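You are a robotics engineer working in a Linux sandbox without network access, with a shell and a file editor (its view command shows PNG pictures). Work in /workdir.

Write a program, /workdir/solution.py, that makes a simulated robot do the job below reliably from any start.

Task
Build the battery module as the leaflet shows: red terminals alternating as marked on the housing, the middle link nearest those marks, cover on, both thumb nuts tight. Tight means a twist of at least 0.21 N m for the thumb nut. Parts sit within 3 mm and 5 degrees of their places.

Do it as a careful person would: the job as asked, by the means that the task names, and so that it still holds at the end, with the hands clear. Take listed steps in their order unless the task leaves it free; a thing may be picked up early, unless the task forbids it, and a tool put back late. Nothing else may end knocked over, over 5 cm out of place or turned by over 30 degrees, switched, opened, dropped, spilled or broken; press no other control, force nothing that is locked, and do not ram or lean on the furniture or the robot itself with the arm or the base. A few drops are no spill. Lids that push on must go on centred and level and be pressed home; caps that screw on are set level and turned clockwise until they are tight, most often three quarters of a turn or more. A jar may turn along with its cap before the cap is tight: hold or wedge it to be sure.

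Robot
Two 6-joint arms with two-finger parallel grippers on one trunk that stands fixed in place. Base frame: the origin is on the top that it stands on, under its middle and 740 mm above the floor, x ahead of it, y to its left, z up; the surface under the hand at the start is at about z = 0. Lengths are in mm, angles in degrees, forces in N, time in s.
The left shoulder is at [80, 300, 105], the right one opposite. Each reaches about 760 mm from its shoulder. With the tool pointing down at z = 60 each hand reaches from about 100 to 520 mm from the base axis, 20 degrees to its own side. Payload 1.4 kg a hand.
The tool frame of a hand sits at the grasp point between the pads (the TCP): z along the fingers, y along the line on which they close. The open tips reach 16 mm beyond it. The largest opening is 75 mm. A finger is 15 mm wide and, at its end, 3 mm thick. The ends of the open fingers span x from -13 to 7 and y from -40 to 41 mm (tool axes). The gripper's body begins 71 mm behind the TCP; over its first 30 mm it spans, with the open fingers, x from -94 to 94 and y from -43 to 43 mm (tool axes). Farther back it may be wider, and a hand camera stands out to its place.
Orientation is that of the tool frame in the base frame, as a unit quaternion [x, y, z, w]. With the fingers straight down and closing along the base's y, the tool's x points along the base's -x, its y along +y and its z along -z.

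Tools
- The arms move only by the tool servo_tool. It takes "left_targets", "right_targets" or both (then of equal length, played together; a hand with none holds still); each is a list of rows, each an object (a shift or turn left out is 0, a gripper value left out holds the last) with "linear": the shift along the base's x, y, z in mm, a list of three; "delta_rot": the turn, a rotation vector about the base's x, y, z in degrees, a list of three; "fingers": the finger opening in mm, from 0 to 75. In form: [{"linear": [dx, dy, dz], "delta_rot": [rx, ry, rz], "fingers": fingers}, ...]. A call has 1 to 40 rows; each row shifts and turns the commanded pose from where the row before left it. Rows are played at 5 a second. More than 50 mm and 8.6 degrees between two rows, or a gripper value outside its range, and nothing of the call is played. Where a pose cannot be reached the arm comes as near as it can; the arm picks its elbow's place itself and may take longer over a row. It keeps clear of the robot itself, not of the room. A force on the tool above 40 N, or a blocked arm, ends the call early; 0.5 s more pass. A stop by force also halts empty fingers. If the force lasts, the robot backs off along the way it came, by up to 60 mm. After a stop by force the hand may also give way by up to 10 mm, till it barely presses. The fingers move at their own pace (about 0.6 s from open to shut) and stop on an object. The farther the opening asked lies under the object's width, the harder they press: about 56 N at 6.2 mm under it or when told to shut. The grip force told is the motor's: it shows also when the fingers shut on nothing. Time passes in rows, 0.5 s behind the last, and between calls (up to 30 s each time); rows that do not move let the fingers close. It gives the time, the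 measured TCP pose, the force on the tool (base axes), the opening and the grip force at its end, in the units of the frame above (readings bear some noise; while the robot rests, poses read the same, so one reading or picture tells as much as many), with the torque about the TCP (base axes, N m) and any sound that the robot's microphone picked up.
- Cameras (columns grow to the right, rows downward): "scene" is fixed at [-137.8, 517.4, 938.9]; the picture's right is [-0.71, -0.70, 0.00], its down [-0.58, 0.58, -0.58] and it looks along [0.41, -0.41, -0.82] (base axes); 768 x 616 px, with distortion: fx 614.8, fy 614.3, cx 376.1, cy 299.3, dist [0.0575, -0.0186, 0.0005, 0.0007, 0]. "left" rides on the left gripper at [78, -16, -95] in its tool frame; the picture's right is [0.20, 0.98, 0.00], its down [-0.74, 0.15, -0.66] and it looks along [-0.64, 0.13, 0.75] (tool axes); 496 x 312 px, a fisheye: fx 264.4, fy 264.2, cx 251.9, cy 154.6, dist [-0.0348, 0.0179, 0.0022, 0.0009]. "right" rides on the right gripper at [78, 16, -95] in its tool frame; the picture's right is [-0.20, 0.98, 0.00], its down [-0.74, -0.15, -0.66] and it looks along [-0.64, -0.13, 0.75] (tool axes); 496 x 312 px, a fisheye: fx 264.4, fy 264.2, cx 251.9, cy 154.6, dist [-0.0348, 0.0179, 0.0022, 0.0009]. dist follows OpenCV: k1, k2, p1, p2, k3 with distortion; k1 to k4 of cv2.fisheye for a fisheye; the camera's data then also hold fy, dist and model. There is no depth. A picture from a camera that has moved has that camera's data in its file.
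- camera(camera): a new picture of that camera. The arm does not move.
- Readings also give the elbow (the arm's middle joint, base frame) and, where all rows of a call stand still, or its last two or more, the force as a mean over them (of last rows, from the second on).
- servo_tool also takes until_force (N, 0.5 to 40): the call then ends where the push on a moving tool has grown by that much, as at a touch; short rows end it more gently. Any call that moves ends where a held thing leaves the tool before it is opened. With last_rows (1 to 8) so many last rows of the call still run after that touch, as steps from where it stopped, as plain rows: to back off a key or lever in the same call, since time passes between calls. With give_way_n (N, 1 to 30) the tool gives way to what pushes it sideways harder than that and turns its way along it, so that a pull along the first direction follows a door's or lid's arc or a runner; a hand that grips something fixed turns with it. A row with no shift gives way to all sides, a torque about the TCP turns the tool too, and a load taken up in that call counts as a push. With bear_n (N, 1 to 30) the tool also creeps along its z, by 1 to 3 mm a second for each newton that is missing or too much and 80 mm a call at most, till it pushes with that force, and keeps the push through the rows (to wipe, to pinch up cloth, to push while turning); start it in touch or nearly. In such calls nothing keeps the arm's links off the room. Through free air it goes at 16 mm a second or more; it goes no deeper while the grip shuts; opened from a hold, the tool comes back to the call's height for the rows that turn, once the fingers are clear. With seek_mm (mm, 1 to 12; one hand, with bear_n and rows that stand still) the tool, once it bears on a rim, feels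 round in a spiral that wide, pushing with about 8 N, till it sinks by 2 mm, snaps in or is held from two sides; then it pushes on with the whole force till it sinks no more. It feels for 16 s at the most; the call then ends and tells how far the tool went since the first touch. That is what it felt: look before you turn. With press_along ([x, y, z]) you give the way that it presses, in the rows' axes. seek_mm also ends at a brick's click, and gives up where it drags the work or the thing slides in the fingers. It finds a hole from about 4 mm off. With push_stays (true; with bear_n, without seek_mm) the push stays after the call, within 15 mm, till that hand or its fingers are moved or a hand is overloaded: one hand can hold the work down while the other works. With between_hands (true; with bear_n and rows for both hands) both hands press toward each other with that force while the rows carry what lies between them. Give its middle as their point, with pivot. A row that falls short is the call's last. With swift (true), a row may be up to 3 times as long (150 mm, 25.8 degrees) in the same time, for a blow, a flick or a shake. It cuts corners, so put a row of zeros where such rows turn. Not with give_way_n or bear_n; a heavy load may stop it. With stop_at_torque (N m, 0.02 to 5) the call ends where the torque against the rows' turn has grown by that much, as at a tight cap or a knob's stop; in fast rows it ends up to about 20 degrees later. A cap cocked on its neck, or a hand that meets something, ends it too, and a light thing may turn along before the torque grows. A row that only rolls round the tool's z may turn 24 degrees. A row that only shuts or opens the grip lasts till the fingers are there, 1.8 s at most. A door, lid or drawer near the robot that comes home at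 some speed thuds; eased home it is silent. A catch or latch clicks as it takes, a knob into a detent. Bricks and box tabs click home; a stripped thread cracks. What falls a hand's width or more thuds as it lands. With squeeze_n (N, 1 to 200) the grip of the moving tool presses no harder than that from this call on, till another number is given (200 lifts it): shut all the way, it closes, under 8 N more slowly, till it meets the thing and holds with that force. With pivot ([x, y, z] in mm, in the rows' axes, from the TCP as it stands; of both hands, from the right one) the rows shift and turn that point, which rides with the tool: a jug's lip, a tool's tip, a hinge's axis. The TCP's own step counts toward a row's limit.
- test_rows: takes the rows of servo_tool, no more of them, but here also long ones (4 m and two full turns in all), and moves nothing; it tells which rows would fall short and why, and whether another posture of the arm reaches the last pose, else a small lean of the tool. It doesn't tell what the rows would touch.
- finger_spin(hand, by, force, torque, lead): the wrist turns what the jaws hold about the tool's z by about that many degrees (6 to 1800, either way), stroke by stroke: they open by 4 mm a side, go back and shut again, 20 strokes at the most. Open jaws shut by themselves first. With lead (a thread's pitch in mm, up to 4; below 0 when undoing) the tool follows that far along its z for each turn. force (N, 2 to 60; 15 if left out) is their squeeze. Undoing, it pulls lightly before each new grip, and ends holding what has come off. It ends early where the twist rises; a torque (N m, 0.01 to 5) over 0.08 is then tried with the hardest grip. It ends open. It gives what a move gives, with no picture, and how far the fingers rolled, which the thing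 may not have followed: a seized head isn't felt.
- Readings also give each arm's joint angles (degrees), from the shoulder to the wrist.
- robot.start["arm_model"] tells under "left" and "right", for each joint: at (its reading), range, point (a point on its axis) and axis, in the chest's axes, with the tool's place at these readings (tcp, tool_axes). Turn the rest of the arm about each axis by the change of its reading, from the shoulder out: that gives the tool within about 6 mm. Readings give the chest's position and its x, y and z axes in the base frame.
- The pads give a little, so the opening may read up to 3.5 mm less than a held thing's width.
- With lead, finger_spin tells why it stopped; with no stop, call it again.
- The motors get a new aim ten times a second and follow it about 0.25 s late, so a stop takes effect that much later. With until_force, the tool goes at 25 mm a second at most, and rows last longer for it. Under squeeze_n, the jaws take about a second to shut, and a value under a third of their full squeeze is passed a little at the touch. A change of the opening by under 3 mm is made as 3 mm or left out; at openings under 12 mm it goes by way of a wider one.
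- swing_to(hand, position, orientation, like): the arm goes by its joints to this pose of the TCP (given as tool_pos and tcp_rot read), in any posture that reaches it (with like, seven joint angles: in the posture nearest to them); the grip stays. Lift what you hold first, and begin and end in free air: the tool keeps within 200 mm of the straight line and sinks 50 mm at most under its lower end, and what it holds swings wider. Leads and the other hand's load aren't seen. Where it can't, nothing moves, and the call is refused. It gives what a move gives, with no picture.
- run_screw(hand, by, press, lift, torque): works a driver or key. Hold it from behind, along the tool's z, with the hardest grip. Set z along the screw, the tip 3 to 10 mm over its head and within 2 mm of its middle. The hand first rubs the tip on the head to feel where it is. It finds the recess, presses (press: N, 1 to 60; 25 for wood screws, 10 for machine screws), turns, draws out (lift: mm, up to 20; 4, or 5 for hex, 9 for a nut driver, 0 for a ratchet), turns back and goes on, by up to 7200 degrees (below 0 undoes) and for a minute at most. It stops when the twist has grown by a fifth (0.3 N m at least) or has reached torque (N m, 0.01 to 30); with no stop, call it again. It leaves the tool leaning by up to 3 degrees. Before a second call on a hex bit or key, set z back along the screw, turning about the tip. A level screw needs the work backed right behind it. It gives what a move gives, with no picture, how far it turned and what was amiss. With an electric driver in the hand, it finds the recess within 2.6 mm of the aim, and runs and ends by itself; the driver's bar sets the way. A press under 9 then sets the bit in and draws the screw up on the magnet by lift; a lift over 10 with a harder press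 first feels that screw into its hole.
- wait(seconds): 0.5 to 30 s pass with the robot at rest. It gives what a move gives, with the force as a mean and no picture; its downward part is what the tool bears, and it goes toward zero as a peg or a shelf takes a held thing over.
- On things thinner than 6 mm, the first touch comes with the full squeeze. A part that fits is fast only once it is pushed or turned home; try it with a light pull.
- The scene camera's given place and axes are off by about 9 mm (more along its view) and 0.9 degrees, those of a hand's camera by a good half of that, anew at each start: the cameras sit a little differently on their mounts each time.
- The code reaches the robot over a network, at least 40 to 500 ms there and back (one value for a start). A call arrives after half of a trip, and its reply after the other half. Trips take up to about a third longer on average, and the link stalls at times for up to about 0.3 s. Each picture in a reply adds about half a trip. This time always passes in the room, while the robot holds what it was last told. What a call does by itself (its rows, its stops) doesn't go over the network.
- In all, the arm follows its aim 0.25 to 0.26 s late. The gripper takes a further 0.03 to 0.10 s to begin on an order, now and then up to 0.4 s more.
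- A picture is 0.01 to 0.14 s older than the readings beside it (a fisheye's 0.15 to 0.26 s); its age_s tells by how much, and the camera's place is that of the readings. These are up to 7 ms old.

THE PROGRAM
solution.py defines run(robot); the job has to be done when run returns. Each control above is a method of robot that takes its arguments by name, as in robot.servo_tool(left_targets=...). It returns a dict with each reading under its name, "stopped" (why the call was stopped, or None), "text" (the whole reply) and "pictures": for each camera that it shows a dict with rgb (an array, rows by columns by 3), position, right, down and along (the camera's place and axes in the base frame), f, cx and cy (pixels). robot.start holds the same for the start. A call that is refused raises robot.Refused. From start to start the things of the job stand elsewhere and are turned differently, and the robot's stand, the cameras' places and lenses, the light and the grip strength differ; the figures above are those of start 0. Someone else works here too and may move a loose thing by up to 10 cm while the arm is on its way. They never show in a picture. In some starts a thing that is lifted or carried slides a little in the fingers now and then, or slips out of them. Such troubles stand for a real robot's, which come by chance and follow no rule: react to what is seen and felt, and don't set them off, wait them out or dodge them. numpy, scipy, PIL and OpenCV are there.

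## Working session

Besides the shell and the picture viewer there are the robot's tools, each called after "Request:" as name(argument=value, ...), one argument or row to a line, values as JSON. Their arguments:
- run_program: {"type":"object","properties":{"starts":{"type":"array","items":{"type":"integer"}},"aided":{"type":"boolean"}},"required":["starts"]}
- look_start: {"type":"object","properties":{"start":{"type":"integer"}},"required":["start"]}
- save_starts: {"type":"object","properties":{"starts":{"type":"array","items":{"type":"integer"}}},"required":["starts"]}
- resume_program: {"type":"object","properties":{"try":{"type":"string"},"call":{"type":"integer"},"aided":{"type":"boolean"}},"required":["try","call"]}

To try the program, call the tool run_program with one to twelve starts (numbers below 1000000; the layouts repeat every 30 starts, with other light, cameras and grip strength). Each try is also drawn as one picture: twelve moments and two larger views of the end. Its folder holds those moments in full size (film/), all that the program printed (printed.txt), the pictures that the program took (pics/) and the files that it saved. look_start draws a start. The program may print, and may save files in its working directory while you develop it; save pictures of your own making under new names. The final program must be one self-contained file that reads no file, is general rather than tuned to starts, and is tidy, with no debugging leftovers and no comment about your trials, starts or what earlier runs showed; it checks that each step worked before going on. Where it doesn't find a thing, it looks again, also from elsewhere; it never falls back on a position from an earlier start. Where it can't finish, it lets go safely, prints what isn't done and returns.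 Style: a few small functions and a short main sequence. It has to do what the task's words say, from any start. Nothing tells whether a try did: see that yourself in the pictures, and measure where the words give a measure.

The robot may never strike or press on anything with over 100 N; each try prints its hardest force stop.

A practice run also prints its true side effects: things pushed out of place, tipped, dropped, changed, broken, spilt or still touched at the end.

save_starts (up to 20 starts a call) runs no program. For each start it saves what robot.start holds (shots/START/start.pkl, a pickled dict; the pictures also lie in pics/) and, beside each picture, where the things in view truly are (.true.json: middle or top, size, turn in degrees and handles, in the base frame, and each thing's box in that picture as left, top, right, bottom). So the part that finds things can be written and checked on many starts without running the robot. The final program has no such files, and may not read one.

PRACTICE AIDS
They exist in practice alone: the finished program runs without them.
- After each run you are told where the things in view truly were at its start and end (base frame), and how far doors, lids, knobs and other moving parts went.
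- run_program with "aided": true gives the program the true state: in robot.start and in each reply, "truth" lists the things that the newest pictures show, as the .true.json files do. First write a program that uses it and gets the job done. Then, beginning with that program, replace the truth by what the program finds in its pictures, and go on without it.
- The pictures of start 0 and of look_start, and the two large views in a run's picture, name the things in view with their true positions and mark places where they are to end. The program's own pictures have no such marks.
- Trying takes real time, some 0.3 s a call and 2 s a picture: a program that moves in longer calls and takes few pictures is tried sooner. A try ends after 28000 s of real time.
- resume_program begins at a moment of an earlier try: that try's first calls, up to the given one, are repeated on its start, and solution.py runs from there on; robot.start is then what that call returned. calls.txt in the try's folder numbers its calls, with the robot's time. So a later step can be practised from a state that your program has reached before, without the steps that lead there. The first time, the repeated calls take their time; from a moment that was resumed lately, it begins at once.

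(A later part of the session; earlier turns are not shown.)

```bash
cd /workdir/src; cat i_work.py j_main.py; cd ../dev; cat build.py spy.py x4.py x5.py off.py ed.py nt.sh
```

```text
# ---------------------------------------------------------------- handling parts

# How freely each part sits in the module, and in the holder.
PLAY = {'housing': np.zeros(6), 'separator': np.array([.5, 1, 0, .7, 1.5, .7]), 'cell': np.array([.7, .9, 0, .3, .3, 1]),
        'link': np.array([1, 1, 0, 0, 0, 2]), 'cover': np.array([1.2, 1.2, 0, 0, 0, .6]), 'nut': np.array([.3, .3, 1, 0, 0, 0])}


def locate(bench, arm, part, reach):
    """Looks at a loose part from close by and anchors the hand to it."""
    checkpoint(bench, 'loc')
    view, group = bench.look(arm), bench.group(part)
    body, others = joined(group), bench.besides(*group)
    scan([view], body, others, reach, np.linspace(-.7, .7, 5) * reach, reach + 1)
    results = fit([view], [body], others + [body], {view: CAMERA_DOUBT, body: STANDING})
    note('locate', part.kind, agreement(results, body), results[view, body][1], inv(group[0].pose) @ body.pose, inv(arm.tool() @ arm.mount) @ view.pose)
    show('loc', [view], [body], others + [body])
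    if agreement(results, body) < .3:
        bench.lose(part)
        raise Trouble(f'the {part.kind} is no longer where it was')
    move_together(group, body.pose)
    arm.anchor(view)


def pick(bench, arm, part, hold):
    """Takes a loose part and lifts it clear."""
    arm.set_fingers(hold.opening)
    bench.travel(arm, arm.solve(grasp(hold, part.pose) @ shift(z=-hold.back)))
    for reach, back, within in (16, 24, 3), (8, 7, 1.5):
        locate(bench, arm, part, reach)
        arm.settle(grasp(hold, part.pose) @ shift(z=-back), within)
    arm.follow(arm.line(grasp(hold, part.pose), 4), shake=8, touching=True)
    arm.set_fingers(0)
    note('gripped', arm.opening, arm.reply[arm.side + '_grasp_force'], inv(grasp(hold, part.pose)) @ arm.tool())
    if not max(hold.width - 3.8, 1.5) < arm.opening < hold.width + 3:
        raise Trouble(f'the {part.kind} is not between the fingers')
    arm.load, arm.grip = part, inv(hold.pose)
    arm.follow(arm.line(shift(z=lift(part.kind, hold)) @ arm.tool(), 8))
    arm.anchor()


def measure(bench, arm, part, doubt):
    """Fits a part, held or just let go, and the module to the views from both hands; returns its agreement."""
    checkpoint(bench, 'mea')
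    views = [bench.look(arm), bench.look(arm.other)]
    others = bench.besides(part)
    module = [thing for thing in bench.module() if thing is not part]
    for thing in module:
        thing.pose = thing.seat
    doubts = {part: doubt, **{thing: PLAY[thing.kind] for thing in module}, **dict.fromkeys(views, CAMERA_DOUBT)}
    fit(views, module, others + [part], doubts, (10, 8, 5, 3))
    for view in views:
        view.arm.anchor(view)
    start = arm.tool() @ arm.grip if arm.load else part.pose
    for reach in 8, 20:
        if arm.load:
            part.pose = start
            scan(views, part, others, reach, np.linspace(-reach, reach, 9), 17, arm.tool() @ PINCH @ turn(0, 90))
        else:
            part.pose = shift(z=reach - 4) @ start
            scan(views, part, others, (0, reach), [0], 2 * reach + 1, start @ turn(0, 90))
        mid = part.pose
        results = fit(views, module + [part], others + [part], doubts, (6, 4, 3, 2, 2))
        note('measure', part.kind, agreement(results, part), [tuple(np.round(results[v, t]).astype(int).tolist()) for v in views for t in (part, module[0])], inv(start) @ mid, inv(start) @ part.pose, *[inv(v.arm.tool() @ v.arm.mount) @ v.pose for v in views])
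        if agreement(results, part) > .4:
            break
    show('mea', views, module + [part], others + [part])
    for view in views:
        view.arm.anchor(view)
    return agreement(results, part)


def line_up(bench, arm, goal):
    """Brings the held part near the goal and corrects till the cameras show it there; False if they miss it."""
    closing = abs(inv(arm.grip)[:3, 1])
    for attempt in range(4):
        arm.settle(goal @ inv(arm.grip), 1 if attempt else 2.5)
        if measure(bench, arm, arm.load, np.r_[3 - closing, 1 + 2 * closing]) < .3:
            return False
        arm.grip = inv(arm.tool()) @ arm.load.pose
        miss = to_step(inv(goal) @ arm.load.pose)
        note('miss', miss)
        if norm(miss[:2]) < 3 and norm(miss[3:]) < 2:
            break
    return True


def hover(bench, arm, goal):
    if not line_up(bench, arm, goal):
        raise Trouble(f'the {arm.load.kind} does not show in the hand')


def lower(arm, place, height):
    """Takes the held part toward that height over a place; returns the height at which it stays."""
    arm.follow(arm.line(shift(z=height) @ place @ inv(arm.grip), 4), shake=8, touching=True)
    note('lowered', height, inv(place) @ arm.load.pose, arm.force)
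    return arm.load.pose[2, 3] - place[2, 3]


def over_terminals(bench, seat):
    """A link's seat, moved to where the cells under it were last seen within their pockets."""
    ends = []
    for end in carry(seat, [(-PITCH / 2, 0, 0), (PITCH / 2, 0, 0)]):
        cell = min((thing for thing in bench.module() if thing.kind == 'cell'), key=lambda cell: norm(cell.seat[:3, 3] - end))
        ends.append(carry(cell.pose @ inv(cell.seat), end)[0])
    x, y, _ = ends[1] - ends[0]
    return shift(*np.mean(ends, axis=0)) @ turn(2, np.degrees(np.arctan2(y, x)))


def feel(bench, arm, seat):
    """Taps the held part down at spots along a widening spiral; yields those at which it enters its seat.

    The spiral is drawn out along the line of sight, where the part's place is least sure.
    """
    part, height = arm.load, STAGES[arm.load.kind][-1]
    for tap in range(24):
        if tap % 4 == 0:
            hover(bench, arm, shift(z=height) @ seat)
            middle = over_terminals(bench, seat) if part.kind == 'link' else seat
        x, y, _ = carry(turn(2, 137.5 * tap), (np.sqrt(tap % 16), 0, 0))[0]
        aside = carry(turn(2, yaw(arm.tool() @ turn(2, 90)) + 90), (1.3 * x, .65 * y, 0))[0]
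        spot = shift(*aside) @ middle
        arm.settle(shift(z=height - 3) @ spot @ inv(arm.grip), 1 if tap else .7)
        note('tap', tap, inv(seat) @ arm.load.pose, inv(seat) @ middle)
        if lower(arm, spot, height - 20) < ENTERED[part.kind]:
            yield spot
    raise Trouble(f'the {part.kind} does not go into its place')


def stroke(arm, place, first, last, touching=True, **options):
    """Turns the hand from one clockwise angle to another about the axis of a nut at this place."""
    angles = np.linspace(first, last, int(abs(last - first) / 7.2) + 2)
    arm.follow(arm.solve(place @ turn(2, -angles) @ inv(arm.grip)), touching=touching, **options)


def start_thread(bench, arm, seat):
    """Sets the held nut on its stud and turns it till it resists a pull; returns its place."""
    for spot in feel(bench, arm, seat):
        height = arm.load.pose[2, 3] - spot[2, 3]
        stroke(arm, shift(z=height - 3) @ spot, 0, STROKE)
        if lower(arm, spot @ turn(2, -STROKE), height + 11) < height + 5:
            lower(arm, spot @ turn(2, -STROKE), height)
            return shift(z=height) @ spot


def run_down(arm, place):
    """One stroke with a light grip; returns the twist that it took, or None if the nut resists."""
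    arm.set_fingers(0, 20)
    try:
        stroke(arm, place, 0, STROKE, stop_at_torque=.13)
    except Trouble as e:
        note('stop', e)
        return None
    return arm.twist


def turn_home(arm, place, friction):
    """One stroke with a hard grip, in small steps; returns the torque if the nut has become tight."""
    arm.set_fingers(0)
    torques = [0]
    for angle in range(0, STROKE - 2, 3):
        stroke(arm, place, angle, angle + 3)
        torques.append(arm.twist - friction)
        note('step', angle, inv(place) @ arm.load.pose, arm.twist, arm.opening)
        if torques[-1] > TIGHT and torques[-2] > TIGHT / 2:
            return torques[-1]
    return None


def tighten(arm, hold, start):
    """Runs the nut down, stroke by stroke, and turns it tight; returns whether it got tight."""
    twists = [.1]
    for count in range(1, 45):
        place = shift(z=-min(count * STROKE / 360 * THREAD, 6)) @ start
        with contextlib.suppress(Trouble):
            arm.set_fingers(hold.width + 14)
            stroke(arm, place, -yaw(inv(place) @ arm.load.pose), 0, shake=6, touching=False)
            if apart(place, arm.load.pose)[0] > 3:
                arm.settle(place @ inv(arm.grip), 2)
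            note('back', inv(place) @ arm.load.pose)
            if twists[-1] is not None:
                twists.append(run_down(arm, place))
                note('stroke', count, inv(place) @ arm.load.pose, arm.twist, arm.opening)
            else:
                twists.pop()
                if torque := turn_home(arm, place, np.median(twists)):
                    print(f'Nut tightened with {torque:.2f} N m')
                    return True
    return False


def let_go(arm, hold):
    """Opens the hand a little and draws it back."""
    arm.set_fingers(hold.width + 10)
    arm.load = None
    arm.follow(arm.line(arm.tool() @ shift(z=-hold.back), 8))


def is_seated(bench, arm, part, seat):
    """Looks whether a part that was just let go sits in its seat; if the views are poor, also from elsewhere."""
    for attempt in range(3):
        if attempt:
            bench.face(arm.other if attempt == 1 else arm, carry(seat, part.model.skin), 130 + part.model.radius)
        part.pose = seat
        quality = measure(bench, arm, part, np.array([2, 2, 3, 2, 2, 2]))
        note('placed', quality, inv(seat) @ part.pose)
        if quality > .3 and (apart(seat, part.pose) < (3, 4)).all():
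            return True
    if quality < .3 and part.kind != 'nut':
        bench.lose(part)
    return False


def insert(bench, arm, hold, seat):
    """Puts the held part into its seat in the module."""
    part, tight = arm.load, True
    bench.travel(arm, arm.solve(shift(z=STAGES[part.kind][0] + SPARE) @ seat @ inv(arm.grip)))
    watch(bench, arm, part, hold, seat)
    for above in STAGES[part.kind][:-1]:
        hover(bench, arm, shift(z=above) @ seat)
    if part.kind == 'nut':
        tight = tighten(arm, hold, start_thread(bench, arm, seat))
        part.seat = seat
    else:
        lower(arm, next(feel(bench, arm, seat)), hold.drop or -3)
    let_go(arm, hold)
    if is_seated(bench, arm, part, seat) and tight:
        part.seat = seat
    elif part.kind == 'nut':
        bench.faults.append('a nut is not tight on the cover')
    else:
        raise Trouble(f'the {part.kind} does not sit in its place')


def set_down(bench, arm, hold, spot):
    """Stands the held part on the bench."""
    part = arm.load
    bench.travel(arm, arm.solve(shift(z=35) @ spot @ inv(arm.grip)))
    watch(bench, arm, part, hold, spot)
    line_up(bench, arm, shift(z=22) @ spot)
    lower(arm, spot, -3)
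    let_go(arm, hold)
    part.pose = spot


def watch(bench, arm, part, hold, goal, take=None):
    """Sends the other arm to where it sees the part arrive at the goal and is out of the way.

    With the hold to take it, the part is still to be fetched.
    """
    above = STAGES[part.kind][-1]
    plan = list(arm.solve(stops(hold, goal, above)[[0, 2, 3]]))
    if take:
        first = arm.solve(stops(take, part.pose, 0)[[0, 2]])
        plan = [*first, (first[0] + plan[0]) / 2, *plan]
    own = carry(shift(z=above) @ goal, part.model.skin)
    around = np.vstack([carry(thing.pose, thing.model.skin) for thing in bench.module()])
    around = around[np.argsort(norm(around - own.mean(0), axis=1))[:len(around) // 2]] if in_module(goal) else own
    points = np.vstack([each[RANDOM.choice(len(each), 80)] for each in (own, around)])
    bench.face(arm.other, points, 130 + part.model.radius, plan)


def back_off(bench, arm, hold):
    """Frees a hand after a step that went wrong: it lifts what it still holds, or opens and draws back."""
    with contextlib.suppress(Trouble):
        arm.send([{}])
    if arm.load and not max(hold.width - 6, 1.5) < arm.opening < hold.width + 5:
        bench.lose(arm.load)
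        arm.load = None
    with contextlib.suppress(Trouble):
        if not arm.load:
            arm.set_fingers(min(arm.opening + 12, 75))
        for _ in range(6):
            if clearance(arm, arm.angles[None], bench.besides(arm.load), arm.opening, arm.load)[0][0] < 12:
                arm.follow(arm.line(shift(z=20) @ arm.tool() if arm.load else arm.tool() @ shift(z=-20), 8), touching=True)
        arm.follow([arm.angles] * 2, shake=8)


def carry_out(bench, move):
    """Makes a move. While the part is still in the hand after a mishap, it is offered again or put down."""
    arm, part = move.arm, move.part
    note('MOVE', move.part.kind, move.arm.side, move.take.key, move.take.back, move.take.skew, move.leave.drop, move.score, move.part.pose, move.goal)
    for attempt in range(6):
        try:
            if attempt == 0:
                watch(bench, arm, part, move.leave, move.goal, move.take)
                pick(bench, arm, part, move.take)
            if attempt > (3 if part.kind == 'separator' else 1):
                move = put_aside(bench, move)
            return (insert if in_module(move.goal) else set_down)(bench, arm, move.leave, move.goal)
        except Trouble as trouble:
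            print(f'Mishap: {trouble}')
            note('MISHAP', trouble)
            checkpoint(bench, 'mis')
            back_off(bench, arm, move.take)
            if not arm.load:
                return
    raise Trouble(f'the {part.kind} stays in the hand')


def make_way(bench, kind):
    """Shifts parts of later steps that would be hard to take once the parts of this kind are in."""
    for later in list(SEATS)[list(SEATS).index(kind) + 1:]:
        for part in bench.loose(later):
            if move := rescue(bench, part):
                carry_out(bench, move)
                search(bench)


def assemble(bench, kind):
    """Brings all parts of a kind into their seats."""
    for _ in range(3 * len(SEATS[kind]) + 6):
        carry_out(bench, next_move(bench, kind, open_seats(bench, kind)))
        search(bench)
        checkpoint(bench)
        if not open_seats(bench, kind):
            return
    raise Trouble(f'not every {kind} gets into its place')


def park(bench):
    """Takes both hands away from the module."""
    for arm in bench.arms:
        with contextlib.suppress(Trouble):
            bench.travel(arm, arm.solve(shift(*arm.base[:2, 3]) @ turn(2, 25 * arm.sign) @ shift(215, 0, 220) @ aim(0, 25)))


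def run(robot):
    bench = Bench(robot)
    try:
        search(bench, survey(bench))
        checkpoint(bench)
        for kind in SEATS:
            make_way(bench, kind)
            assemble(bench, kind)
    except (Trouble, robot.Refused) as trouble:
        bench.faults.append(str(trouble))
    park(bench)
    seated = [thing.kind for thing in bench.module()]
    missing = [f'{len(seats) - seated.count(kind)} x {kind} not fitted' for kind, seats in SEATS.items()
               if seated.count(kind) < len(seats)]
    print('Not done: ' + '; '.join(bench.faults + missing) if bench.faults or missing else 'The module is built.')
import glob,sys
def lib(): return ''.join(open(f).read() for f in sorted(glob.glob('/workdir/src/*.py')))
if __name__=='__main__':
    s=lib()
    for f in sys.argv[1:]: s+='\n\n'+open(f).read()
    open('/workdir/solution.py','w').write(s)
import pickle,time,os
LOG=[];T0=time.time()
np.set_printoptions(precision=2,suppress=True,linewidth=200)
def _f(x):
    if isinstance(x,np.ndarray) and x.shape==(4,4): return str(np.round(to_step(x),1))
    if isinstance(x,tuple): return '('+','.join(map(_f,x))+')'
    if isinstance(x,(float,np.floating)): return '%.2f'%x
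    return str(x)
def note(*a):
    with open('notes.txt','a') as f: print('[%d c%.0f r%.0f]'%(len(LOG)-1,next((r['clock'] for _,_,r in LOG[::-1] if 'clock' in r),0),time.time()-T0),' '.join(' '.join(map(_f,a)).replace('[ ','[ ').split()).replace('[ ','[').replace('-0. ','0 ').replace('. ',' '),file=f)
class Spy:
    def __init__(s,robot): s.r=robot;s.start=robot.start;s.Refused=robot.Refused;LOG.append(('start',{},robot.start))
    def __getattr__(s,name):
        if name.startswith('__') or name=='first': raise AttributeError(name)
        def call(**kw):
            r=getattr(s.r,name)(**kw);LOG.append((name,kw,r));return r
        return call
def save(): pickle.dump(LOG,open('log.pkl','wb'))
def checkpoint(bench,name='ck'):
    R=bench.robot;bench.robot=None
    for a in bench.arms: a.robot=None
    def pack(t): return dict(kind=t.kind,pose=t.pose,seat=t.seat)
    d=dict(start=getattr(R,'first',LOG[0][2]),things=[pack(t) for t in bench.things],lost=[pack(t) for t in bench.lost],overview=bench.overview,area=bench.area,
      arms=[{k:getattr(a,k) for k in('errors','sightings','places','bias','command','mount','angles','opening','reading','drift','grip')}|{'gain':a.lens.gain,'load':bench.things.index(a.load) if a.load else None} for a in bench.arms])
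    pickle.dump(d,open('%s%d.pkl'%(name,len(LOG)-1),'wb'))
    if name=='ck': note('checkpoint')
    bench.robot=R
    for a in bench.arms: a.robot=R
def restore(path,robot):
    d=pickle.load(open(path,'rb'));start=robot.start
    robot.start=pickle.load(open(os.path.dirname(path)+'/log.pkl','rb'))[0][2] if 'start' not in d else d['start']
    b=Bench(robot);first=robot.start;robot.start=start;robot.first=first
    def un(x): t=Thing(x['kind'],x['pose']);t.seat=x.get('seat');t.old=x.get('placed');return t
    b.things=[un(x) for x in d['things']];b.lost=[un(x) for x in d['lost']];b.overview=d['overview'];b.area=d['area'];b.housing=b.things[0]
    b.housing.seat=b.housing.pose
    for t in b.things:
        if t.old:
            s=min((b.housing.pose@s for s in SEATS[t.kind]),key=lambda s:apart(s,t.pose)[0])
            t.seat=t.pose=s@turn(2,180*(apart(s,t.pose)[1]>90))
    for a,x in zip(b.arms,d['arms']):
        for k,v in x.items():
            if k not in('gain','load'): setattr(a,k,v)
        a.load=None if x['load'] is None else b.things[x['load']]
    return b
def draw(view,things,scene=None,k=2,gamma=.7):
    im=cv2.resize((np.clip(view.image[...,::-1],0,1)**gamma*255).astype(np.uint8),None,fx=k,fy=k,interpolation=cv2.INTER_CUBIC)
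    for th in things:
        o=Outline(view,th,scene or things)
        if not len(o.pixels): continue
        g,w=o.gaps(2)
        for u,t,gg,ww in zip(o.pixels,o.tangents,g,w):
            p=(u+.5)*k-.5
            cv2.line(im,tuple(((p-t*k*.7)*16).astype(int)),tuple(((p+t*k*.7)*16).astype(int)),(255,255,0) if ww>.5 and abs(gg)<1 else (255,0,255),1,cv2.LINE_AA,4)
    return im[::-1,::-1].copy() if view.fisheye else im
def show(name,views,things,scene):
    cv2.imwrite('v%03d_%s.jpg'%(len(LOG)-1,name),np.vstack([draw(v,things,scene) for v in views]),[1,92])
_run=run
def run(robot):
    try: _run(Spy(robot))
    finally:
        save();print('real',time.time()-T0)
def tell(bench,arm,seat,what,pic=True):
    r=arm.reply;tr=''
    if pic:
        t=bench.robot.camera(camera=arm.other.side).get('truth',[])
        tr=[(x['centre'][2],x['yaw']) for x in t if 'nut' in x['name'] and x['centre'][2]>100]
    note(what,inv(seat)@arm.tool()@arm.grip,'M',r[arm.side+'_moment'],arm.opening,r[arm.side+'_grasp_force'],tr,[(k,v) for k,v in r.items() if k not in bench.robot.first and k not in('text','pictures','truth') and 'allow' not in k and 'mean f' not in k])
    return tr
def run(robot):
    robot=Spy(robot)
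    try:
        bench=restore('/workdir/runs/016_start26/ck194.pkl',robot)
        seat,hold=pickle.load(open('/workdir/runs/016_start26/move.pkl','rb'));hold=Hold(*hold)
        arm=bench.arms[1];nut=min(bench.loose('nut'),key=lambda t:apart(t.pose,seat)[0])
        arm.grip=shift(-3,0,1)@arm.grip;arm.load=nut;nut.pose=arm.tool()@arm.grip
        start=shift(z=1.7)@seat
        global THREAD
        THREAD=.3
        note('TIGHT',tighten(arm,hold,start));THREAD=1
        tell(bench,arm,seat,'tight')
        a=-yaw(inv(seat)@nut.pose)+2
        for k in range(12):
            stroke(arm,shift(z=1)@seat,a,a+3);a+=3;tell(bench,arm,seat,'more')
            if a>97: break
        let_go(arm,hold);nut.pose=nut.seat=seat
        checkpoint(bench)
        assemble(bench,'nut')
    except Trouble as e: print('TROUBLE',e);note('TROUBLE',e)
    finally:
        save();print('real',time.time()-T0)
# offline: restore a checkpoint and feed the logged replies from there
import os,sys,pickle
import build;exec(build.lib());exec(open('/workdir/dev/spy.py').read())
from mont import mont
os.makedirs('/tmp/rp',exist_ok=True);os.chdir('/tmp/rp')
def note(*a): print(' '.join(' '.join(map(_f,a)).split()).replace('[ ','[').replace('-0. ','0 ').replace('. ',' '))
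def checkpoint(*a): pass
_L={}
def at(run,ck):
    d='/workdir/runs/'+run
    if d not in _L: _L.clear();_L[d]=pickle.load(open(d+'/log.pkl','rb'))
    L=_L[d];k0=int(''.join(c for c in ck if c.isdigit()))
    class Rb:
        start=L[0][2];Refused=KeyError;k=k0
        def __getattr__(s,n):
            if n=='first' or n.startswith('__'): raise AttributeError
            def call(**kw):
                s.k+=1;assert L[s.k][0]==n,(s.k,n,L[s.k][0]);return L[s.k][2]
            return call
    LOG[:]=L[:k0+1]
    b=restore(d+'/'+ck+'.pkl',Rb())
    for a in b.arms:
        if a.load: a.load.pose=a.tool()@a.grip
    return b
def sub(f,a,b,n=1):
    f='/workdir/src/'+f;s=open(f).read(); assert a in s,(f,a); open(f,'w').write(s.replace(a,b) if n==0 else s.replace(a,b,n))
def between(f,a,b,new):
    f='/workdir/src/'+f;s=open(f).read();i=s.index(a);j=s.index(b,i+1) if b else len(s);open(f,'w').write(s[:i]+new+s[j:])
#!/bin/bash
# notes of a try, without the survey's lines
for d in /workdir/runs/$1*; do echo == $(basename $d); grep -v -e register -e ' spot ' -e checkpoint $d/notes.txt | grep -E "${2:-.}" | cut -c1-${3:-200}; done
```

```bash
cd /workdir/dev; cat kin2.py; ls; ls ../runs; df -h /workdir | tail -1
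```

```text
# kinematic stand-in: the whole logic without pictures
import dv
from t16 import *
G=dv.__dict__
def nop(*a,**k): pass
for n in('note','show','checkpoint'): G[n]=nop
ROWS=[0]
def play(s,path,**o):
    s.angles=np.array(path[-1]);ROWS[0]+=len(path);s.force=np.zeros(3)
    if s.load: s.load.pose=s.tool()@s.grip
def send(s,rows,**o):
    f=rows[0].get('fingers')
    if f is not None: s.opening=f or CUR[0].take.width
Arm.play=play;Arm.send=send;CUR=[None]
G['locate']=nop;G['measure']=lambda *a:1
G['tighten']=lambda *a:True;G['start_thread']=lambda b,a,s:lower(a,s,0)
co=carry_out
def carry(b,m):
    CUR[0]=m;OUT.append(('' if m.goal[2,3]>5 else '>')+m.part.kind[:2]+m.arm.side[0].upper());co(b,m)
G['carry_out']=carry
G['print']=lambda *a:(OUT.append('['+' '.join(map(str,a))[8:]+']'),sum(o[0]=='[' for o in OUT)>3 and (_ for _ in ()).throw(KeyboardInterrupt))
for i in map(int,sys.argv[1:]):
    t=mk(i%30);OUT=[];ROWS[0]=0;t0=time.time();G['RANDOM']=R=np.random.default_rng(i)
    class Rb: start=pickle.load(open(f'../shots/{i%30}/start.pkl','rb'))
    b=Bench(Rb);b.things=t.things;b.housing=t.housing;b.lost=[]
    for a in b.arms:
        a.angles=a.solve(shift(*a.base[:2,3])@shift(195,0,200)@aim(0,15))
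        if i>=30: a.errors=R.normal(size=18)*ARM_DOUBT*.5
    for k,s in SEATS.items():
        while len(b.loose(k))<len(s): b.things.append(Thing(k,next(free_spots(b,k,b.things))))
    try:
        for kind in SEATS: make_way(b,kind);assemble(b,kind)
        park(b)
    except (Trouble,KeyboardInterrupt) as e: OUT.append('FAIL '+str(e))
    sys.stdout.write('%d %s rows %d %.0fs\n'%(i,' '.join(OUT),ROWS[0],time.time()-t0));sys.stdout.flush()
a.png
b.png
ba.py
build.py
cal1.pkl
cal2.pkl
cam.py
dims.json
dims2.json
dv.py
dv2.py
e1.py
ed.py
explib.py
fake.py
fing.py
geo.py
hba.pkl
hsv.pkl
hviews.pkl
kin.py
kin2.py
l0.png
l1.png
lay.py
m0.png
m1.png
m2.png
mont.py
nt.sh
o1.txt
o2.txt
off.py
rp.py
spy.py
t1.py
t10.py
t11.py
t12.py
t13.py
t14.py
t15.py
t16.py
t17.py
t18.py
t19.py
t2.py
t20.py
t21.py
t22.py
t23.py
t24.py
t25.py
t26.py
t27.py
t28.py
t29.py
t3.py
t30.py
t31.py
t32.py
t33.py
t4.py
t5.py
t6.py
t7.py
t8.py
t9.py
vis.py
x1.py
x2.py
x3.py
x4.py
x5.py
002_start1
004_start3
005_start3
006_start3
007_start0
007_start13
007_start20
007_start29
007_start6
007_start9
008_start13
009_start13
009_start16
010_start0
010_start20
010_start6
011_start13
011_start26
011_start3
012_start13
012_start26
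012_start3
013_start3
014_start26
015_start26
016_start26
017_start26
018_start26
019_start32
019_start42
019_start44
/dev/vda        252G  3.7G   78G   5% /
```

```bash
cd /workdir/dev; ./nt.sh 019_start32 'MOVE|MISHAP|placed|tap|gripped' 190 | head -120; cat ../runs/019_start32/printed.txt | head -30
```

```text
== 019_start32
[26 c53 r80] MOVE separator right (72,90,18) 60 0 0 -2.54 [442.5 -356.8 8 0 0 103.9] [364.4 -98.4 16 0 0 88.7]
[35 c94 r105] gripped 3.10 53.00 [1 -0.1 1.5 0 0.3 0 ]
[44 c122 r135] tap 0 [0.3 -0.9 44.7 -0.1 -0.1 0 ] [0 0 0 0 0 -0.]
[50 c135 r147] placed 0.83 [-0.4 0.2 0.6 -0.2 0.2 -0.1]
[50 c135 r147] MOVE separator right (72,90,14) 60 0 0 -2.51 [429.1 -314.7 8 0 0 104 ] [363.5 -136.7 16 0 0 88.7]
[58 c155 r160] gripped 3.10 53.10 [0.5 -0.1 -1.2 0 0 0.1]
[67 c182 r188] tap 0 [0 0.6 46.1 -0.1 -0.1 0 ] [0 0 0 0 0 -0.]
[73 c193 r200] placed 0.80 [0.2 -0.5 -0.5 -0.3 0.3 0 ]
[73 c193 r200] MOVE separator right (72,90,18) 60 0 0 -2.81 [448.6 -397 8 0 0 103.8] [365.2 -60.1 16 0 0 88.7]
[82 c216 r217] gripped 3.10 53.30 [0.6 -0.4 -0.4 0.2 -0.1 -0.1]
[90 c239 r242] tap 0 [-0.1 0.2 43.6 0 0.1 0.2] [0 0 0 0 0 0.]
[96 c252 r256] placed 0.84 [0 -0.2 0.1 0 -0.1 0 ]
[96 c252 r264] MOVE cell right (89,270,26) 60 0 17 -7.43 [268.1 80.6 0 0 0 122.9] [363 -155.8 16 0 0 88.7]
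[107 c292 r291] gripped 25.70 53.60 [0.2 -1.2 -0.8 0 0 0.2]
[121 c333 r338] tap 0 [0.5 -0.2 44.4 -0.1 0 -0.1] [0 0 0 0 0 -0.]
[127 c344 r349] placed 0.63 [0.9 0.6 -0.3 0.2 -0.4 0.4]
[127 c344 r352] MOVE cell right (85,180,38) 60 0 0 -8.00 [150.9 188.5 0 0 0 -58.2] [363.9 -117.5 16 0 0 -91.3]
[138 c386 r382] gripped 55.60 52.80 [-1.9 0.7 -2.3 0 -0.2 -0.2]
[156 c437 r440] tap 0 [-0.5 0.4 44.1 0.2 0.2 0 ] [0 0 0 0 0 0.]
[162 c449 r453] placed 0.70 [-0.2 0 -0.3 -0.3 -0.1 0.5]
[162 c449 r455] MOVE cell left (85,0,46) 60 0 0 -8.07 [362.5 254.6 0 0 0 -27.5] [365.7 -41 16 0 0 -91.3]
[171 c481 r473] gripped 55.60 53.00 [-0.5 0.7 -0.7 0 -0.1 0.2]
[190 c535 r531] tap 0 [-0.6 -1.3 42.7 -0.3 0.1 -0.1] [0 0 0 0 0 0.]
[196 c546 r544] placed 0.65 [1.6 -0.9 0.2 -0.4 -0.4 -0.1]
[196 c546 r544] MOVE cell right (89,270,30) 60 0 17 -8.95 [463.5 -15.8 0 0 0 82.1] [364.8 -79.2 16 0 0 88.7]
[206 c576 r562] gripped 25.70 53.10 [-0.4 0 0.3 0 -0.1 0.1]
[225 c636 r621] tap 0 [0.4 -0.3 44.8 -0.2 -0.1 0 ] [0 0 0 0 0 0.]
[231 c646 r632] placed 0.67 [-0.6 0.5 0.1 0.2 0.4 -0.2]
[231 c646 r640] MOVE link right (15,90,18) 60 0 0 -5.60 [328.2 -408.8 0 0 0 31.2] [348.4 -98 114 0 0 88.7]
[234 c661 r648] MISHAP the link is no longer where it was
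[239 c669 r658] MOVE link right (15,90,18) 60 0 0 -5.63 [250.2 -378 0 0 0 41.8] [348.4 -98 114 0 0 88.7]
[247 c693 r673] gripped 16.90 53.10 [-0.3 0.1 -0.1 0.2 0 -0.1]
[262 c736 r718] tap 0 [-0.7 0.8 14.7 0.1 0.1 0.5] [0 -0.2 0 0 0 0.6]
[268 c746 r731] placed 0.53 [0.8 -0.1 0.3 -0.2 -0.7 1.1]
[268 c746 r735] MOVE link right (15,90,18) 60 0 0 -6.13 [344.1 -338.5 0 0 0 134.8] [379.5 -137.1 114 0 0 88.7]
[276 c773 r753] gripped 16.90 53.20 [-1 -1 -1.5 0.2 -0.4 -0.2]
[285 c801 r783] tap 0 [0.7 -0.2 15 0 0 -0.3] [0.4 0.1 0 0 0 -0.4]
[291 c811 r798] placed 0.60 [0.7 -0.2 0.1 -0.4 -0.4 0.3]
[291 c811 r809] MOVE link right (14,0,-34) 60 12 0 -18.41 [140.5 -294 0 0 0 102.9] [381.2 -60.5 114 0 0 88.7]
[300 c851 r832] gripped 16.00 53.10 [0.4 0.2 0.1 0 0.2 -0.1]
[308 c876 r858] tap 0 [-0.8 0.9 12.2 0.4 0.2 -1.3] [-0.5 0 0 0 0 -1.3]
[314 c887 r874] placed 0.57 [-0.3 1.5 0.1 0.8 1.4 -0.4]
[314 c887 r877] MOVE cover right (19,90,22) 60 0 0 -4.14 [147.2 -69.9 0 0 0 126.1] [364.4 -98.4 132.5 0 0 88.7]
[324 c920 r897] gripped 59.40 53.00 [-0.2 -1.2 -1.3 0.1 -0.2 0.1]
[333 c949 r930] tap 0 [-0.7 0.9 21.5 0.1 0.2 0 ] [0 0 0 0 0 0.]
[339 c959 r944] placed 0.63 [-0.4 -0.8 0.6 -0.2 -0.3 -0.1]
[339 c959 r948] MOVE nut right (15,0,22) 60 0 0 -5.55 [251.7 -256.8 0 0 0 1.6] [362 -200.9 137.5 0 0 88.7]
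[349 c995 r970] gripped 26.30 52.70 [0.6 -1.1 0.4 0.2 0.1 0.1]
[357 c1020 r1001] tap 0 [-0.3 -0.1 16.3 -0.2 0.4 -0.2] [0 0 0 0 0 -0.]
[359 c1028 r1010] tap 1 [0.6 -0.3 15.4 -0.1 -0.1 -0.1] [0 0 0 0 0 -0.]
[363 c1042 r1028] tap 2 [0.6 0.7 17.1 -0.1 0 0 ] [0 0 0 0 0 -0.]
[366 c1053 r1041] tap 3 [-1.8 0.5 14.8 0.2 0.1 0 ] [0 0 0 0 0 -0.]
[483 c1427 r1447] placed 0.69 [-1.5 -0.1 -0.1 -0.2 -0.3 0.1]
[483 c1427 r1449] MOVE nut right (15,0,34) 60 0 0 -7.28 [432.7 171.7 0 0 0 1 ] [366.7 4.1 137.5 0 0 43.7]
[488 c1445 r1462] MISHAP a move fell short
[491 c1449 r1466] MOVE nut right (15,0,34) 60 0 0 -7.20 [431.4 169.7 0 0 0 -13 ] [366.7 4.1 137.5 0 0 28.7]
[503 c1485 r1489] gripped 26.60 52.70 [-1 -1.3 -2.6 0.1 -0.3 0.1]
[505 c1490 r1493] MISHAP a move fell short
[506 c1491 r1494] MISHAP a move is out of reach
[507 c1492 r1496] MISHAP a move is out of reach
[508 c1493 r1498] MISHAP a move is out of reach
[509 c1495 r1499] MISHAP a move is out of reach
[510 c1496 r1501] MISHAP a move is out of reach
Mishap: the link is no longer where it was
Nut tightened with 0.45 N m
Mishap: a move fell short
Mishap: a move fell short
Mishap: a move is out of reach
Mishap: a move is out of reach
Mishap: a move is out of reach
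Mishap: a move is out of reach
Mishap: a move is out of reach
Not done: the nut stays in the hand; 1 x nut not fitted
real 1509.7046718597412
```

```bash
cd /workdir/dev; ./nt.sh 019_start44 'stroke|step|stop|back|tap|lowered|placed' 150 | tail -175
```

```text
[96 c250 r265] lowered 27 [0.1 0.1 26 0 -0.1 -0.1] [-0.6 -1.1 -3.6]
[97 c254 r268] lowered -3 [-0.4 0.1 0.5 0.1 0.1 0 ] [2.8 2.4 0.3]
[101 c257 r273] placed 0.85 [0.1 0 0.8 0.4 0 0 ]
[135 c352 r363] tap 0 [-0.5 0 44.1 0.1 -0.1 0 ] [0 0 0 0 0 -0.]
[136 c355 r367] lowered 27 [1.2 0.4 27 0.2 -0.1 0.2] [4.1 2.5 0.5]
[137 c359 r372] lowered -3 [1.3 0.3 0.9 0 -0.4 0.1] [2 0.8 0.1]
[141 c363 r376] placed 0.70 [0.6 0.3 0 0.4 0.2 0 ]
[162 c423 r432] tap 0 [-0.1 0.3 44.7 0 0 0.1] [0 0 0 0 0 0.]
[163 c427 r436] lowered 27 [1.5 -0.3 28.1 0.1 -0.2 -0.2] [1.5 -0.8 -2.2]
[164 c431 r440] lowered -3 [1.7 0.2 -0.2 0.2 -0.4 -0.1] [2 0.3 -0.6]
[168 c435 r443] placed 0.74 [0.2 -0.4 -0.2 -0.5 0.1 -0.6]
[191 c509 r512] tap 0 [0 0.3 44.8 0.1 -0.1 0 ] [0 0 0 0 0 0.]
[192 c513 r516] lowered 27 [0.4 1.2 28.1 0.1 -0.2 0.2] [1.6 -2.7 -3 ]
[193 c516 r520] lowered 17 [0.9 0.4 18.4 0.2 -0.3 0 ] [1.2 -2.5 -2.4]
[197 c519 r525] placed 0.60 [-0.6 0.3 -0.1 0 0.4 0.1]
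[214 c576 r572] lowered -3 [2.6 -3.1 1.5 -0.4 -0.1 0.2] [-1.2 2.1 1.5]
[242 c649 r639] tap 0 [0.1 0.2 43.6 0 0 -0.1] [0 0 0 0 0 0.]
[243 c653 r642] lowered 27 [-1.4 -0.8 36.2 -0.9 0.9 0.2] [0.2 -0.1 -1.6]
[245 c660 r648] tap 1 [0.1 1.3 43.1 0.3 -0.2 0.1] [0 0 0 0 0 0.]
[246 c664 r652] lowered 27 [-0.2 0 30.3 -0.1 0.2 -0.1] [3.2 -0.7 -0.9]
[247 c668 r657] lowered -3 [-0.6 -0.1 -0.4 -0.1 0.2 -0.1] [0.5 0.1 -1.8]
[251 c672 r662] placed 0.67 [-0.9 0.2 -0.1 0.1 0.4 -0.4]
[269 c727 r709] tap 0 [-0.9 0.1 14.1 0 0.4 -0.3] [-0.4 0.1 0 0 0 -0.2]
[270 c730 r712] lowered -2 [0.8 0 0 -0.2 -0.2 0.1] [2.4 3.3 1.3]
[271 c733 r715] lowered -3 [0.8 -0.2 0 -0.3 -0.3 0.1] [0.9 1.1 1.3]
[275 c737 r721] placed 0.56 [-1.4 0.4 1.5 -0.6 0.8 1.5]
[295 c803 r785] tap 0 [-0.8 0 14.7 0.1 0 -0.3] [-0.6 -0.3 0 0 0 -0.3]
[296 c806 r789] lowered -2 [0.5 1.1 1.3 0.1 0 -0.1] [-2.1 2.3 -1.6]
[297 c809 r793] lowered -3 [0.2 1.1 1.2 -0.1 0.2 0 ] [2.7 -1 1.5]
[301 c813 r798] placed 0.56 [0.1 0.1 1.1 -0.6 0.2 -0.2]
[321 c875 r856] tap 0 [-0.5 0.2 15.6 0.2 0.1 0.2] [-0.2 0.2 0 0 0 0.2]
[322 c879 r860] lowered -2 [0.2 -0.3 0.7 0 0 -0.1] [0.2 1.2 1 ]
[323 c882 r864] lowered -3 [0.1 -0.3 0.9 0.2 0.2 -0.1] [2.5 1.5 2.2]
[327 c885 r870] placed 0.56 [0.3 -0.4 0.3 0.4 0.4 -0.4]
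[349 c954 r934] tap 0 [0 -0.2 19.7 0 0.1 0.1] [0 0 0 0 0 0.]
[350 c957 r938] lowered 4 [0.5 0 14.4 1.3 -1.1 -0.1] [-1.5 0.3 -0.9]
[354 c971 r951] tap 1 [-0.4 -1.1 18.9 -0.3 0.2 0.1] [0 0 0 0 0 0.]
[355 c975 r955] lowered 4 [0.8 -0.8 14.2 1.1 -1.1 -0.1] [0 1.7 1.8]
[358 c985 r965] tap 2 [0.2 0.2 21.8 0.1 0 -0.2] [0 0 0 0 0 0.]
[359 c989 r969] lowered 4 [-0.4 0.5 2.3 -0.3 0.2 0.2] [-1.1 0.4 -1.7]
[360 c992 r972] lowered -3 [1.4 1 0.1 0.4 -0.7 -0.1] [0.9 -1 0.6]
[364 c996 r978] placed 0.53 [0.4 1 -0.7 -1.2 -0.1 -0.3]
[383 c1051 r1039] tap 0 [0.5 0.1 16.9 0.2 -0.2 0 ] [0 0 0 0 0 0.]
[384 c1054 r1045] lowered -1 [-0.3 -0.4 5.8 0.5 -1.1 -0.1] [-1.4 0.1 1.5]
[386 c1061 r1057] lowered 16.84 [1.6 -1.1 6.3 -0.8 -1 -0.3] [-1 -2.2 -8.4]
[387 c1064 r1062] lowered 5.84 [1.5 -0.5 5.7 0.4 -0.3 0.2] [3.5 3.8 1.5]
[390 c1074 r1068] back [-0.9 -0.2 0.4 0.1 0.1 0 ]
[392 c1081 r1078] stroke 1 [-2.1 0.4 0.2 0.2 -0.4 -99 ] 0.12 25.50
[394 c1088 r1083] back [1.4 -0.2 0.1 0.1 -0.3 0 ]
[396 c1096 r1093] stroke 2 [-1.6 -0.3 -0.3 -0.2 -0.6 -99.4] 0.10 25.50
[398 c1102 r1097] back [-0.5 0.2 -0.3 0 0.1 0 ]
[400 c1110 r1108] stroke 3 [-1.8 -0.2 -0.4 -0.1 -0.4 -98.6] 0.12 25.60
[402 c1116 r1112] back [0.6 -0.5 0.4 -0.2 -0.1 0 ]
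[404 c1123 r1121] stroke 4 [-1.7 -0.3 0 -0.3 -0.1 -98.7] 0.12 25.50
[406 c1129 r1125] back [0.6 0.3 0.8 0.1 0 0.2]
[408 c1136 r1135] stroke 5 [-1 -0.7 0.5 0 -0.5 -98.8] 0.12 25.50
[410 c1142 r1139] back [0.4 -0.5 -0.9 -0.1 0.1 -0.1]
[412 c1150 r1150] stroke 6 [-1.8 -0.2 -1 -0.1 -0.3 -99.1] 0.16 25.50
[414 c1156 r1153] back [0 -0.1 0.3 0.1 0.1 0 ]
[416 c1163 r1163] stroke 7 [-1.8 -0.2 -0.1 -0.2 -0.4 -99 ] 0.13 25.50
[418 c1170 r1168] back [0.4 -0.7 0.8 0.1 -0.2 -0.1]
[420 c1177 r1179] stroke 8 [-1.8 0.1 0.4 0 -0.6 -99.1] 0.10 25.50
[422 c1184 r1183] back [0.3 0.3 -0.7 0.1 0 0 ]
[424 c1191 r1193] stroke 9 [-1.7 0 -1 -0.2 -0.5 -98.6] 0.12 25.50
[426 c1197 r1196] back [-0.3 -0.8 -0.5 -0.1 0 0 ]
[428 c1205 r1208] stroke 10 [-2.4 0.5 -0.9 -0.1 -0.3 -98.9] 0.12 25.50
[430 c1212 r1212] back [-0.2 -0.5 0.1 -0.2 0.1 0.1]
[432 c1219 r1221] stroke 11 [-2 0.2 -0.3 0 -0.8 -99 ] 0.11 25.50
[434 c1226 r1225] back [-0.2 -0.1 -0.2 0 0.1 -0.1]
[436 c1233 r1235] stroke 12 [-1.7 0 -0.3 0.1 -0.7 -98.9] 0.12 25.50
[438 c1240 r1239] back [0.3 1.2 -0.6 0.1 0 0 ]
[440 c1248 r1251] stroke 13 [-1 -0.8 -0.8 -0.3 -0.3 -99.2] 0.15 25.60
[442 c1254 r1255] back [0 -0.8 -0.4 -0.2 0.1 0 ]
[444 c1262 r1265] stroke 14 [-2.2 0.4 -0.5 0.2 -0.6 -99 ] 0.09 25.50
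[446 c1268 r1270] back [0.1 -0.8 -0.2 0.1 -0.1 -0.1]
[448 c1276 r1282] stroke 15 [-2.3 0.2 -0.4 -0.4 0 -98.4] 0.09 25.50
[450 c1282 r1287] back [-0.1 0 -0.2 -0.1 0.1 0.1]
[452 c1289 r1298] stroke 16 [-1.7 -0.2 -0.5 -0.2 -0.4 -98.6] 0.07 25.50
[454 c1296 r1303] back [0.4 0.3 0.6 0.1 -0.1 0.2]
[456 c1303 r1315] stroke 17 [-1.3 -0.4 0.2 -0.3 -0.8 -99.3] 0.13 25.50
[458 c1310 r1320] back [-0.9 0.2 1.7 0 -0.3 0 ]
[460 c1317 r1332] stroke 18 [-1.6 -0.4 1.2 -0.2 -0.5 -99.1] 0.14 25.50
[462 c1324 r1336] back [0.7 -0.2 -0.6 -0.1 0.2 -0.1]
[464 c1331 r1349] stroke 19 [-1.8 -0.2 -1.1 -0.3 -0.7 -98.9] 0.14 25.50
[466 c1337 r1354] back [0.1 0.8 0.3 0.2 -0.1 0 ]
[468 c1344 r1364] stroke 20 [-1 -0.8 0 -0.3 -0.8 -98.8] 0.12 25.50
[470 c1350 r1368] back [0.2 0.1 -0.2 -0.1 0.1 -0.1]
[472 c1357 r1378] stroke 21 [-1.5 -0.4 -0.6 0 -0.6 -98.6] 0.11 25.60
[474 c1363 r1382] back [0.8 0.1 0.4 -0.1 -0.4 0 ]
[476 c1371 r1393] stroke 22 [-1.2 -0.4 0.1 0.3 -0.7 -98.9] 0.13 25.50
[478 c1377 r1396] back [-1.6 -0.2 -1.5 -0.1 0.3 0.2]
[480 c1384 r1409] stroke 23 [-2.4 0.2 -1.6 -0.4 0 -98.8] 0.21 25.50
[482 c1391 r1413] back [-0.3 -0.5 0.6 0.1 0 -0.1]
[484 c1398 r1423] stop stopped in row 15 (right hand): the held thing left the tool; the commanded pose is now the measured one
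[484 c1398 r1423] stroke 24 [-16.4 7.6 1.5 -0.9 3 -92 ] 0.02 0.00
[487 c1408 r1430] back [-1.5 0 -2.2 -0.1 0.4 0.3]
[489 c1410 r1434] step 0 [-0.8 0.2 -1.9 -0.2 0 -0.1] 0.48 27.00
[490 c1411 r1435] step 3 [-0.6 0.2 -2 -0.2 -0.3 -2.9] 0.47 27.00
[491 c1412 r1437] step 6 [0.1 0.7 -1.8 -0.2 -0.2 -6.7] 0.31 26.90
[492 c1413 r1439] step 9 [0.5 1.3 -1.8 0.3 -0.5 -9.9] 0.29 26.70
[493 c1414 r1441] step 12 [0.9 1.5 -1.8 0.4 -0.3 -13.4] 0.22 26.50
[494 c1416 r1443] step 15 [0.8 1.7 -1.6 0.3 -0.1 -16.9] 0.14 26.00
[495 c1417 r1445] step 18 [0.8 1.6 -1.7 0.4 0 -20.6] -0.02 25.80
[496 c1418 r1448] step 21 [0.6 0.7 -1.8 0.1 -0.2 -23.3] 0.16 25.30
[497 c1419 r1450] step 24 [0.9 0.7 -1.8 0 -0.3 -24.7] 0.40 25.20
[498 c1420 r1452] step 27 [1.1 0.6 -1.8 -0.1 -0.4 -26.6] 0.56 25.20
[502 c1424 r1458] placed 0.67 [-0.5 -1.3 0 0.4 -0.1 -0.3]
[520 c1481 r1504] tap 0 [0 0.1 14.8 0.1 0.1 0 ] [0 0 0 0 0 -0.]
[521 c1485 r1508] lowered -1 [0.9 0.7 5.7 -0.8 0.1 0 ] [2 -2.3 4.4]
[523 c1492 r1519] lowered 16.74 [0.5 1.2 6.3 0.2 1.5 -0.4] [1 -0.1 -6.8]
[524 c1494 r1524] lowered 5.74 [1 0.8 5.7 0.4 0.2 0.2] [2.5 -0.9 1 ]
[527 c1504 r1529] back [1.4 0.8 -0.1 0.1 -0.2 0.3]
[529 c1511 r1537] stroke 1 [1.6 -1.4 -0.4 0.4 -0.8 -99.7] 0.12 27.20
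[531 c1518 r1541] back [-0.1 0.2 -0.1 0 0.1 -0.2]
[533 c1524 r1551] stroke 2 [1.4 -1.6 -0.1 0.4 -0.7 -99.6] 0.13 25.60
[535 c1531 r1555] back [-0.5 -1.1 0.6 -0.2 0 -0.3]
[537 c1536 r1561] stroke 3 [1 -1.6 0.5 0.2 -0.4 -99 ] 0.15 25.50
[539 c1543 r1565] back [1 0.7 0.3 -0.1 0 0.1]
[541 c1550 r1576] stroke 4 [0.2 -1.8 0.4 0.3 -0.3 -99.3] 0.08 25.50
[543 c1557 r1580] back [-0.1 -0.3 0.5 0 0.1 0.1]
[545 c1564 r1591] stroke 5 [0.4 -1.7 0.3 0 -0.5 -99.3] 0.09 25.50
[547 c1570 r1594] back [-0.7 0.3 0 -0.1 0.1 0 ]
[549 c1576 r1602] stroke 6 [3.7 -0.5 -0.1 0.8 -0.7 -98.8] 0.10 25.50
[551 c1583 r1607] back [1.5 -0.2 0.2 0 0 0 ]
[553 c1590 r1617] stroke 7 [0.2 -1.9 0.3 0.3 -0.6 -99.1] 0.07 25.50
[555 c1596 r1621] back [0.4 1.1 -0.7 0.2 -0.1 0.3]
[557 c1602 r1631] stroke 8 [3.9 -0.4 -0.9 1.2 -0.6 -99.1] 0.13 25.50
[559 c1609 r1636] back [0 0.5 0 0 -0.1 -0.2]
[561 c1616 r1646] stroke 9 [3.5 -0.4 -0.3 0.6 -0.5 -99.1] 0.14 25.50
[563 c1622 r1651] back [0 -0.8 0.2 -0.4 0 0.2]
[565 c1630 r1663] stroke 10 [-0.6 -2 0.3 0 0.1 -99.4] 0.07 25.50
[567 c1636 r1668] back [0.1 -0.5 -0.6 0.2 0.1 -0.2]
[569 c1643 r1677] stroke 11 [2.8 -0.6 -0.9 0.9 -0.4 -99.2] 0.12 25.60
[571 c1650 r1681] back [0.1 0.3 0.8 -0.2 0.1 -0.1]
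[573 c1656 r1692] stroke 12 [0.4 -1.5 0.7 0.1 -0.4 -99.1] 0.13 25.50
[575 c1662 r1695] back [0.3 0.2 -0.1 0 0 0 ]
[577 c1669 r1703] stroke 13 [3.3 -0.4 -0.6 0.9 -0.6 -99.1] 0.07 25.50
[579 c1675 r1707] back [0.2 0.9 -1.2 0.1 -0.1 0.2]
[581 c1682 r1719] stroke 14 [3.8 -0.1 -1.5 1.5 -0.5 -99.2] 0.12 25.60
[583 c1688 r1724] back [0.1 0.2 -0.6 0 -0.1 0.1]
[585 c1696 r1736] stroke 15 [3.5 -0.4 -0.9 1.3 -0.7 -99.5] 0.10 25.50
[587 c1702 r1740] back [0.1 -0.5 0.5 -0.1 0.2 0 ]
[589 c1709 r1751] stroke 16 [0.3 -1.5 0.7 -0.1 -0.5 -99.4] 0.11 25.50
[591 c1715 r1755] back [0.4 -0.1 -0.6 0.1 -0.1 -0.1]
[593 c1722 r1764] stroke 17 [3 -0.5 -0.8 1 -0.4 -99.3] 0.09 25.60
[595 c1728 r1768] back [0.4 0.9 0 0 0 0.1]
[597 c1734 r1778] stroke 18 [3.4 -0.3 -0.4 1.2 -0.6 -98.9] 0.09 25.50
[599 c1741 r1783] back [-0.2 0.2 -0.2 -0.1 0.1 -0.2]
[601 c1747 r1794] stroke 19 [3.3 -0.5 -0.6 1 -0.6 -98.9] 0.10 25.50
[603 c1754 r1798] back [0.6 0.7 0.4 -0.1 -0.1 0.2]
[605 c1760 r1810] stroke 20 [3.2 -0.5 0.1 0.7 -0.5 -99 ] 0.12 25.50
[607 c1767 r1815] back [-0.8 0.4 0.3 0.1 0.2 -0.2]
[609 c1773 r1826] stroke 21 [3.4 -0.2 -0.3 0.9 -0.3 -99.1] 0.07 25.50
[611 c1780 r1829] back [0 -0.4 0.1 0 -0.1 0.1]
[613 c1786 r1839] stroke 22 [2.6 -0.8 -0.3 0.7 -0.5 -99.1] 0.12 25.60
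[615 c1792 r1843] back [0.2 0.2 -0.2 -0.1 0 -0.2]
[617 c1799 r1853] stroke 23 [4.9 0.7 -0.4 1.4 0.1 -97.4] 0.36 26.50
[619 c1806 r1857] back [0.3 0.8 -0.8 0.1 0 0.2]
[621 c1813 r1866] stroke 24 [0.7 -1.4 0.1 0 0.4 -98.4] 0.34 26.30
[623 c1819 r1870] back [0.5 0.5 -0.7 0.1 0 0.2]
[625 c1827 r1882] stroke 25 [0.9 -1.4 0.4 0.3 0 -98.4] 0.32 26.00
[627 c1833 r1885] back [0.1 0.7 0 -0.1 0 0 ]
[629 c1841 r1898] stroke 26 [0.8 -1.3 0.7 0.4 0.5 -98.1] 0.34 25.90
[631 c1847 r1901] back [0 -0.6 0.3 0 0.1 -0.2]
[633 c1854 r1912] stroke 27 [1 -1.3 0.8 0.4 0.1 -98.1] 0.39 25.80
[635 c1861 r1916] back [-0.5 0.1 0.6 -0.1 0 -0.1]
[637 c1869 r1928] stroke 28 [1.7 -1 1 0.6 0 -98 ] 0.36 25.80
[639 c1875 r1932] back [0 0 -0.4 0.1 0 0.2]
[641 c1883 r1942] stop stopped in row 16 (left hand): the torque grew by the amount asked; the commanded pose is now the measured one
[641 c1883 r1942] stroke 29 [0.4 -1.3 0.8 0.3 0 -98.1] 0.07 25.60
[644 c1893 r1948] back [1.7 1.1 0.2 0.2 -0.4 0 ]
[646 c1895 r1951] step 0 [1.5 0.8 0.1 0.1 -0.3 -2.6] 0.05 25.30
[647 c1896 r1954] step 3 [1.4 0.8 0 -0.3 -0.3 -4.2] 0.36 25.20
[648 c1898 r1956] step 6 [1.1 0.5 -0.1 -0.2 0.3 -5.7] 0.61 25.10
[652 c1901 r1961] placed 0.66 [1 0.7 -0.5 0.1 0 0.2]
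```

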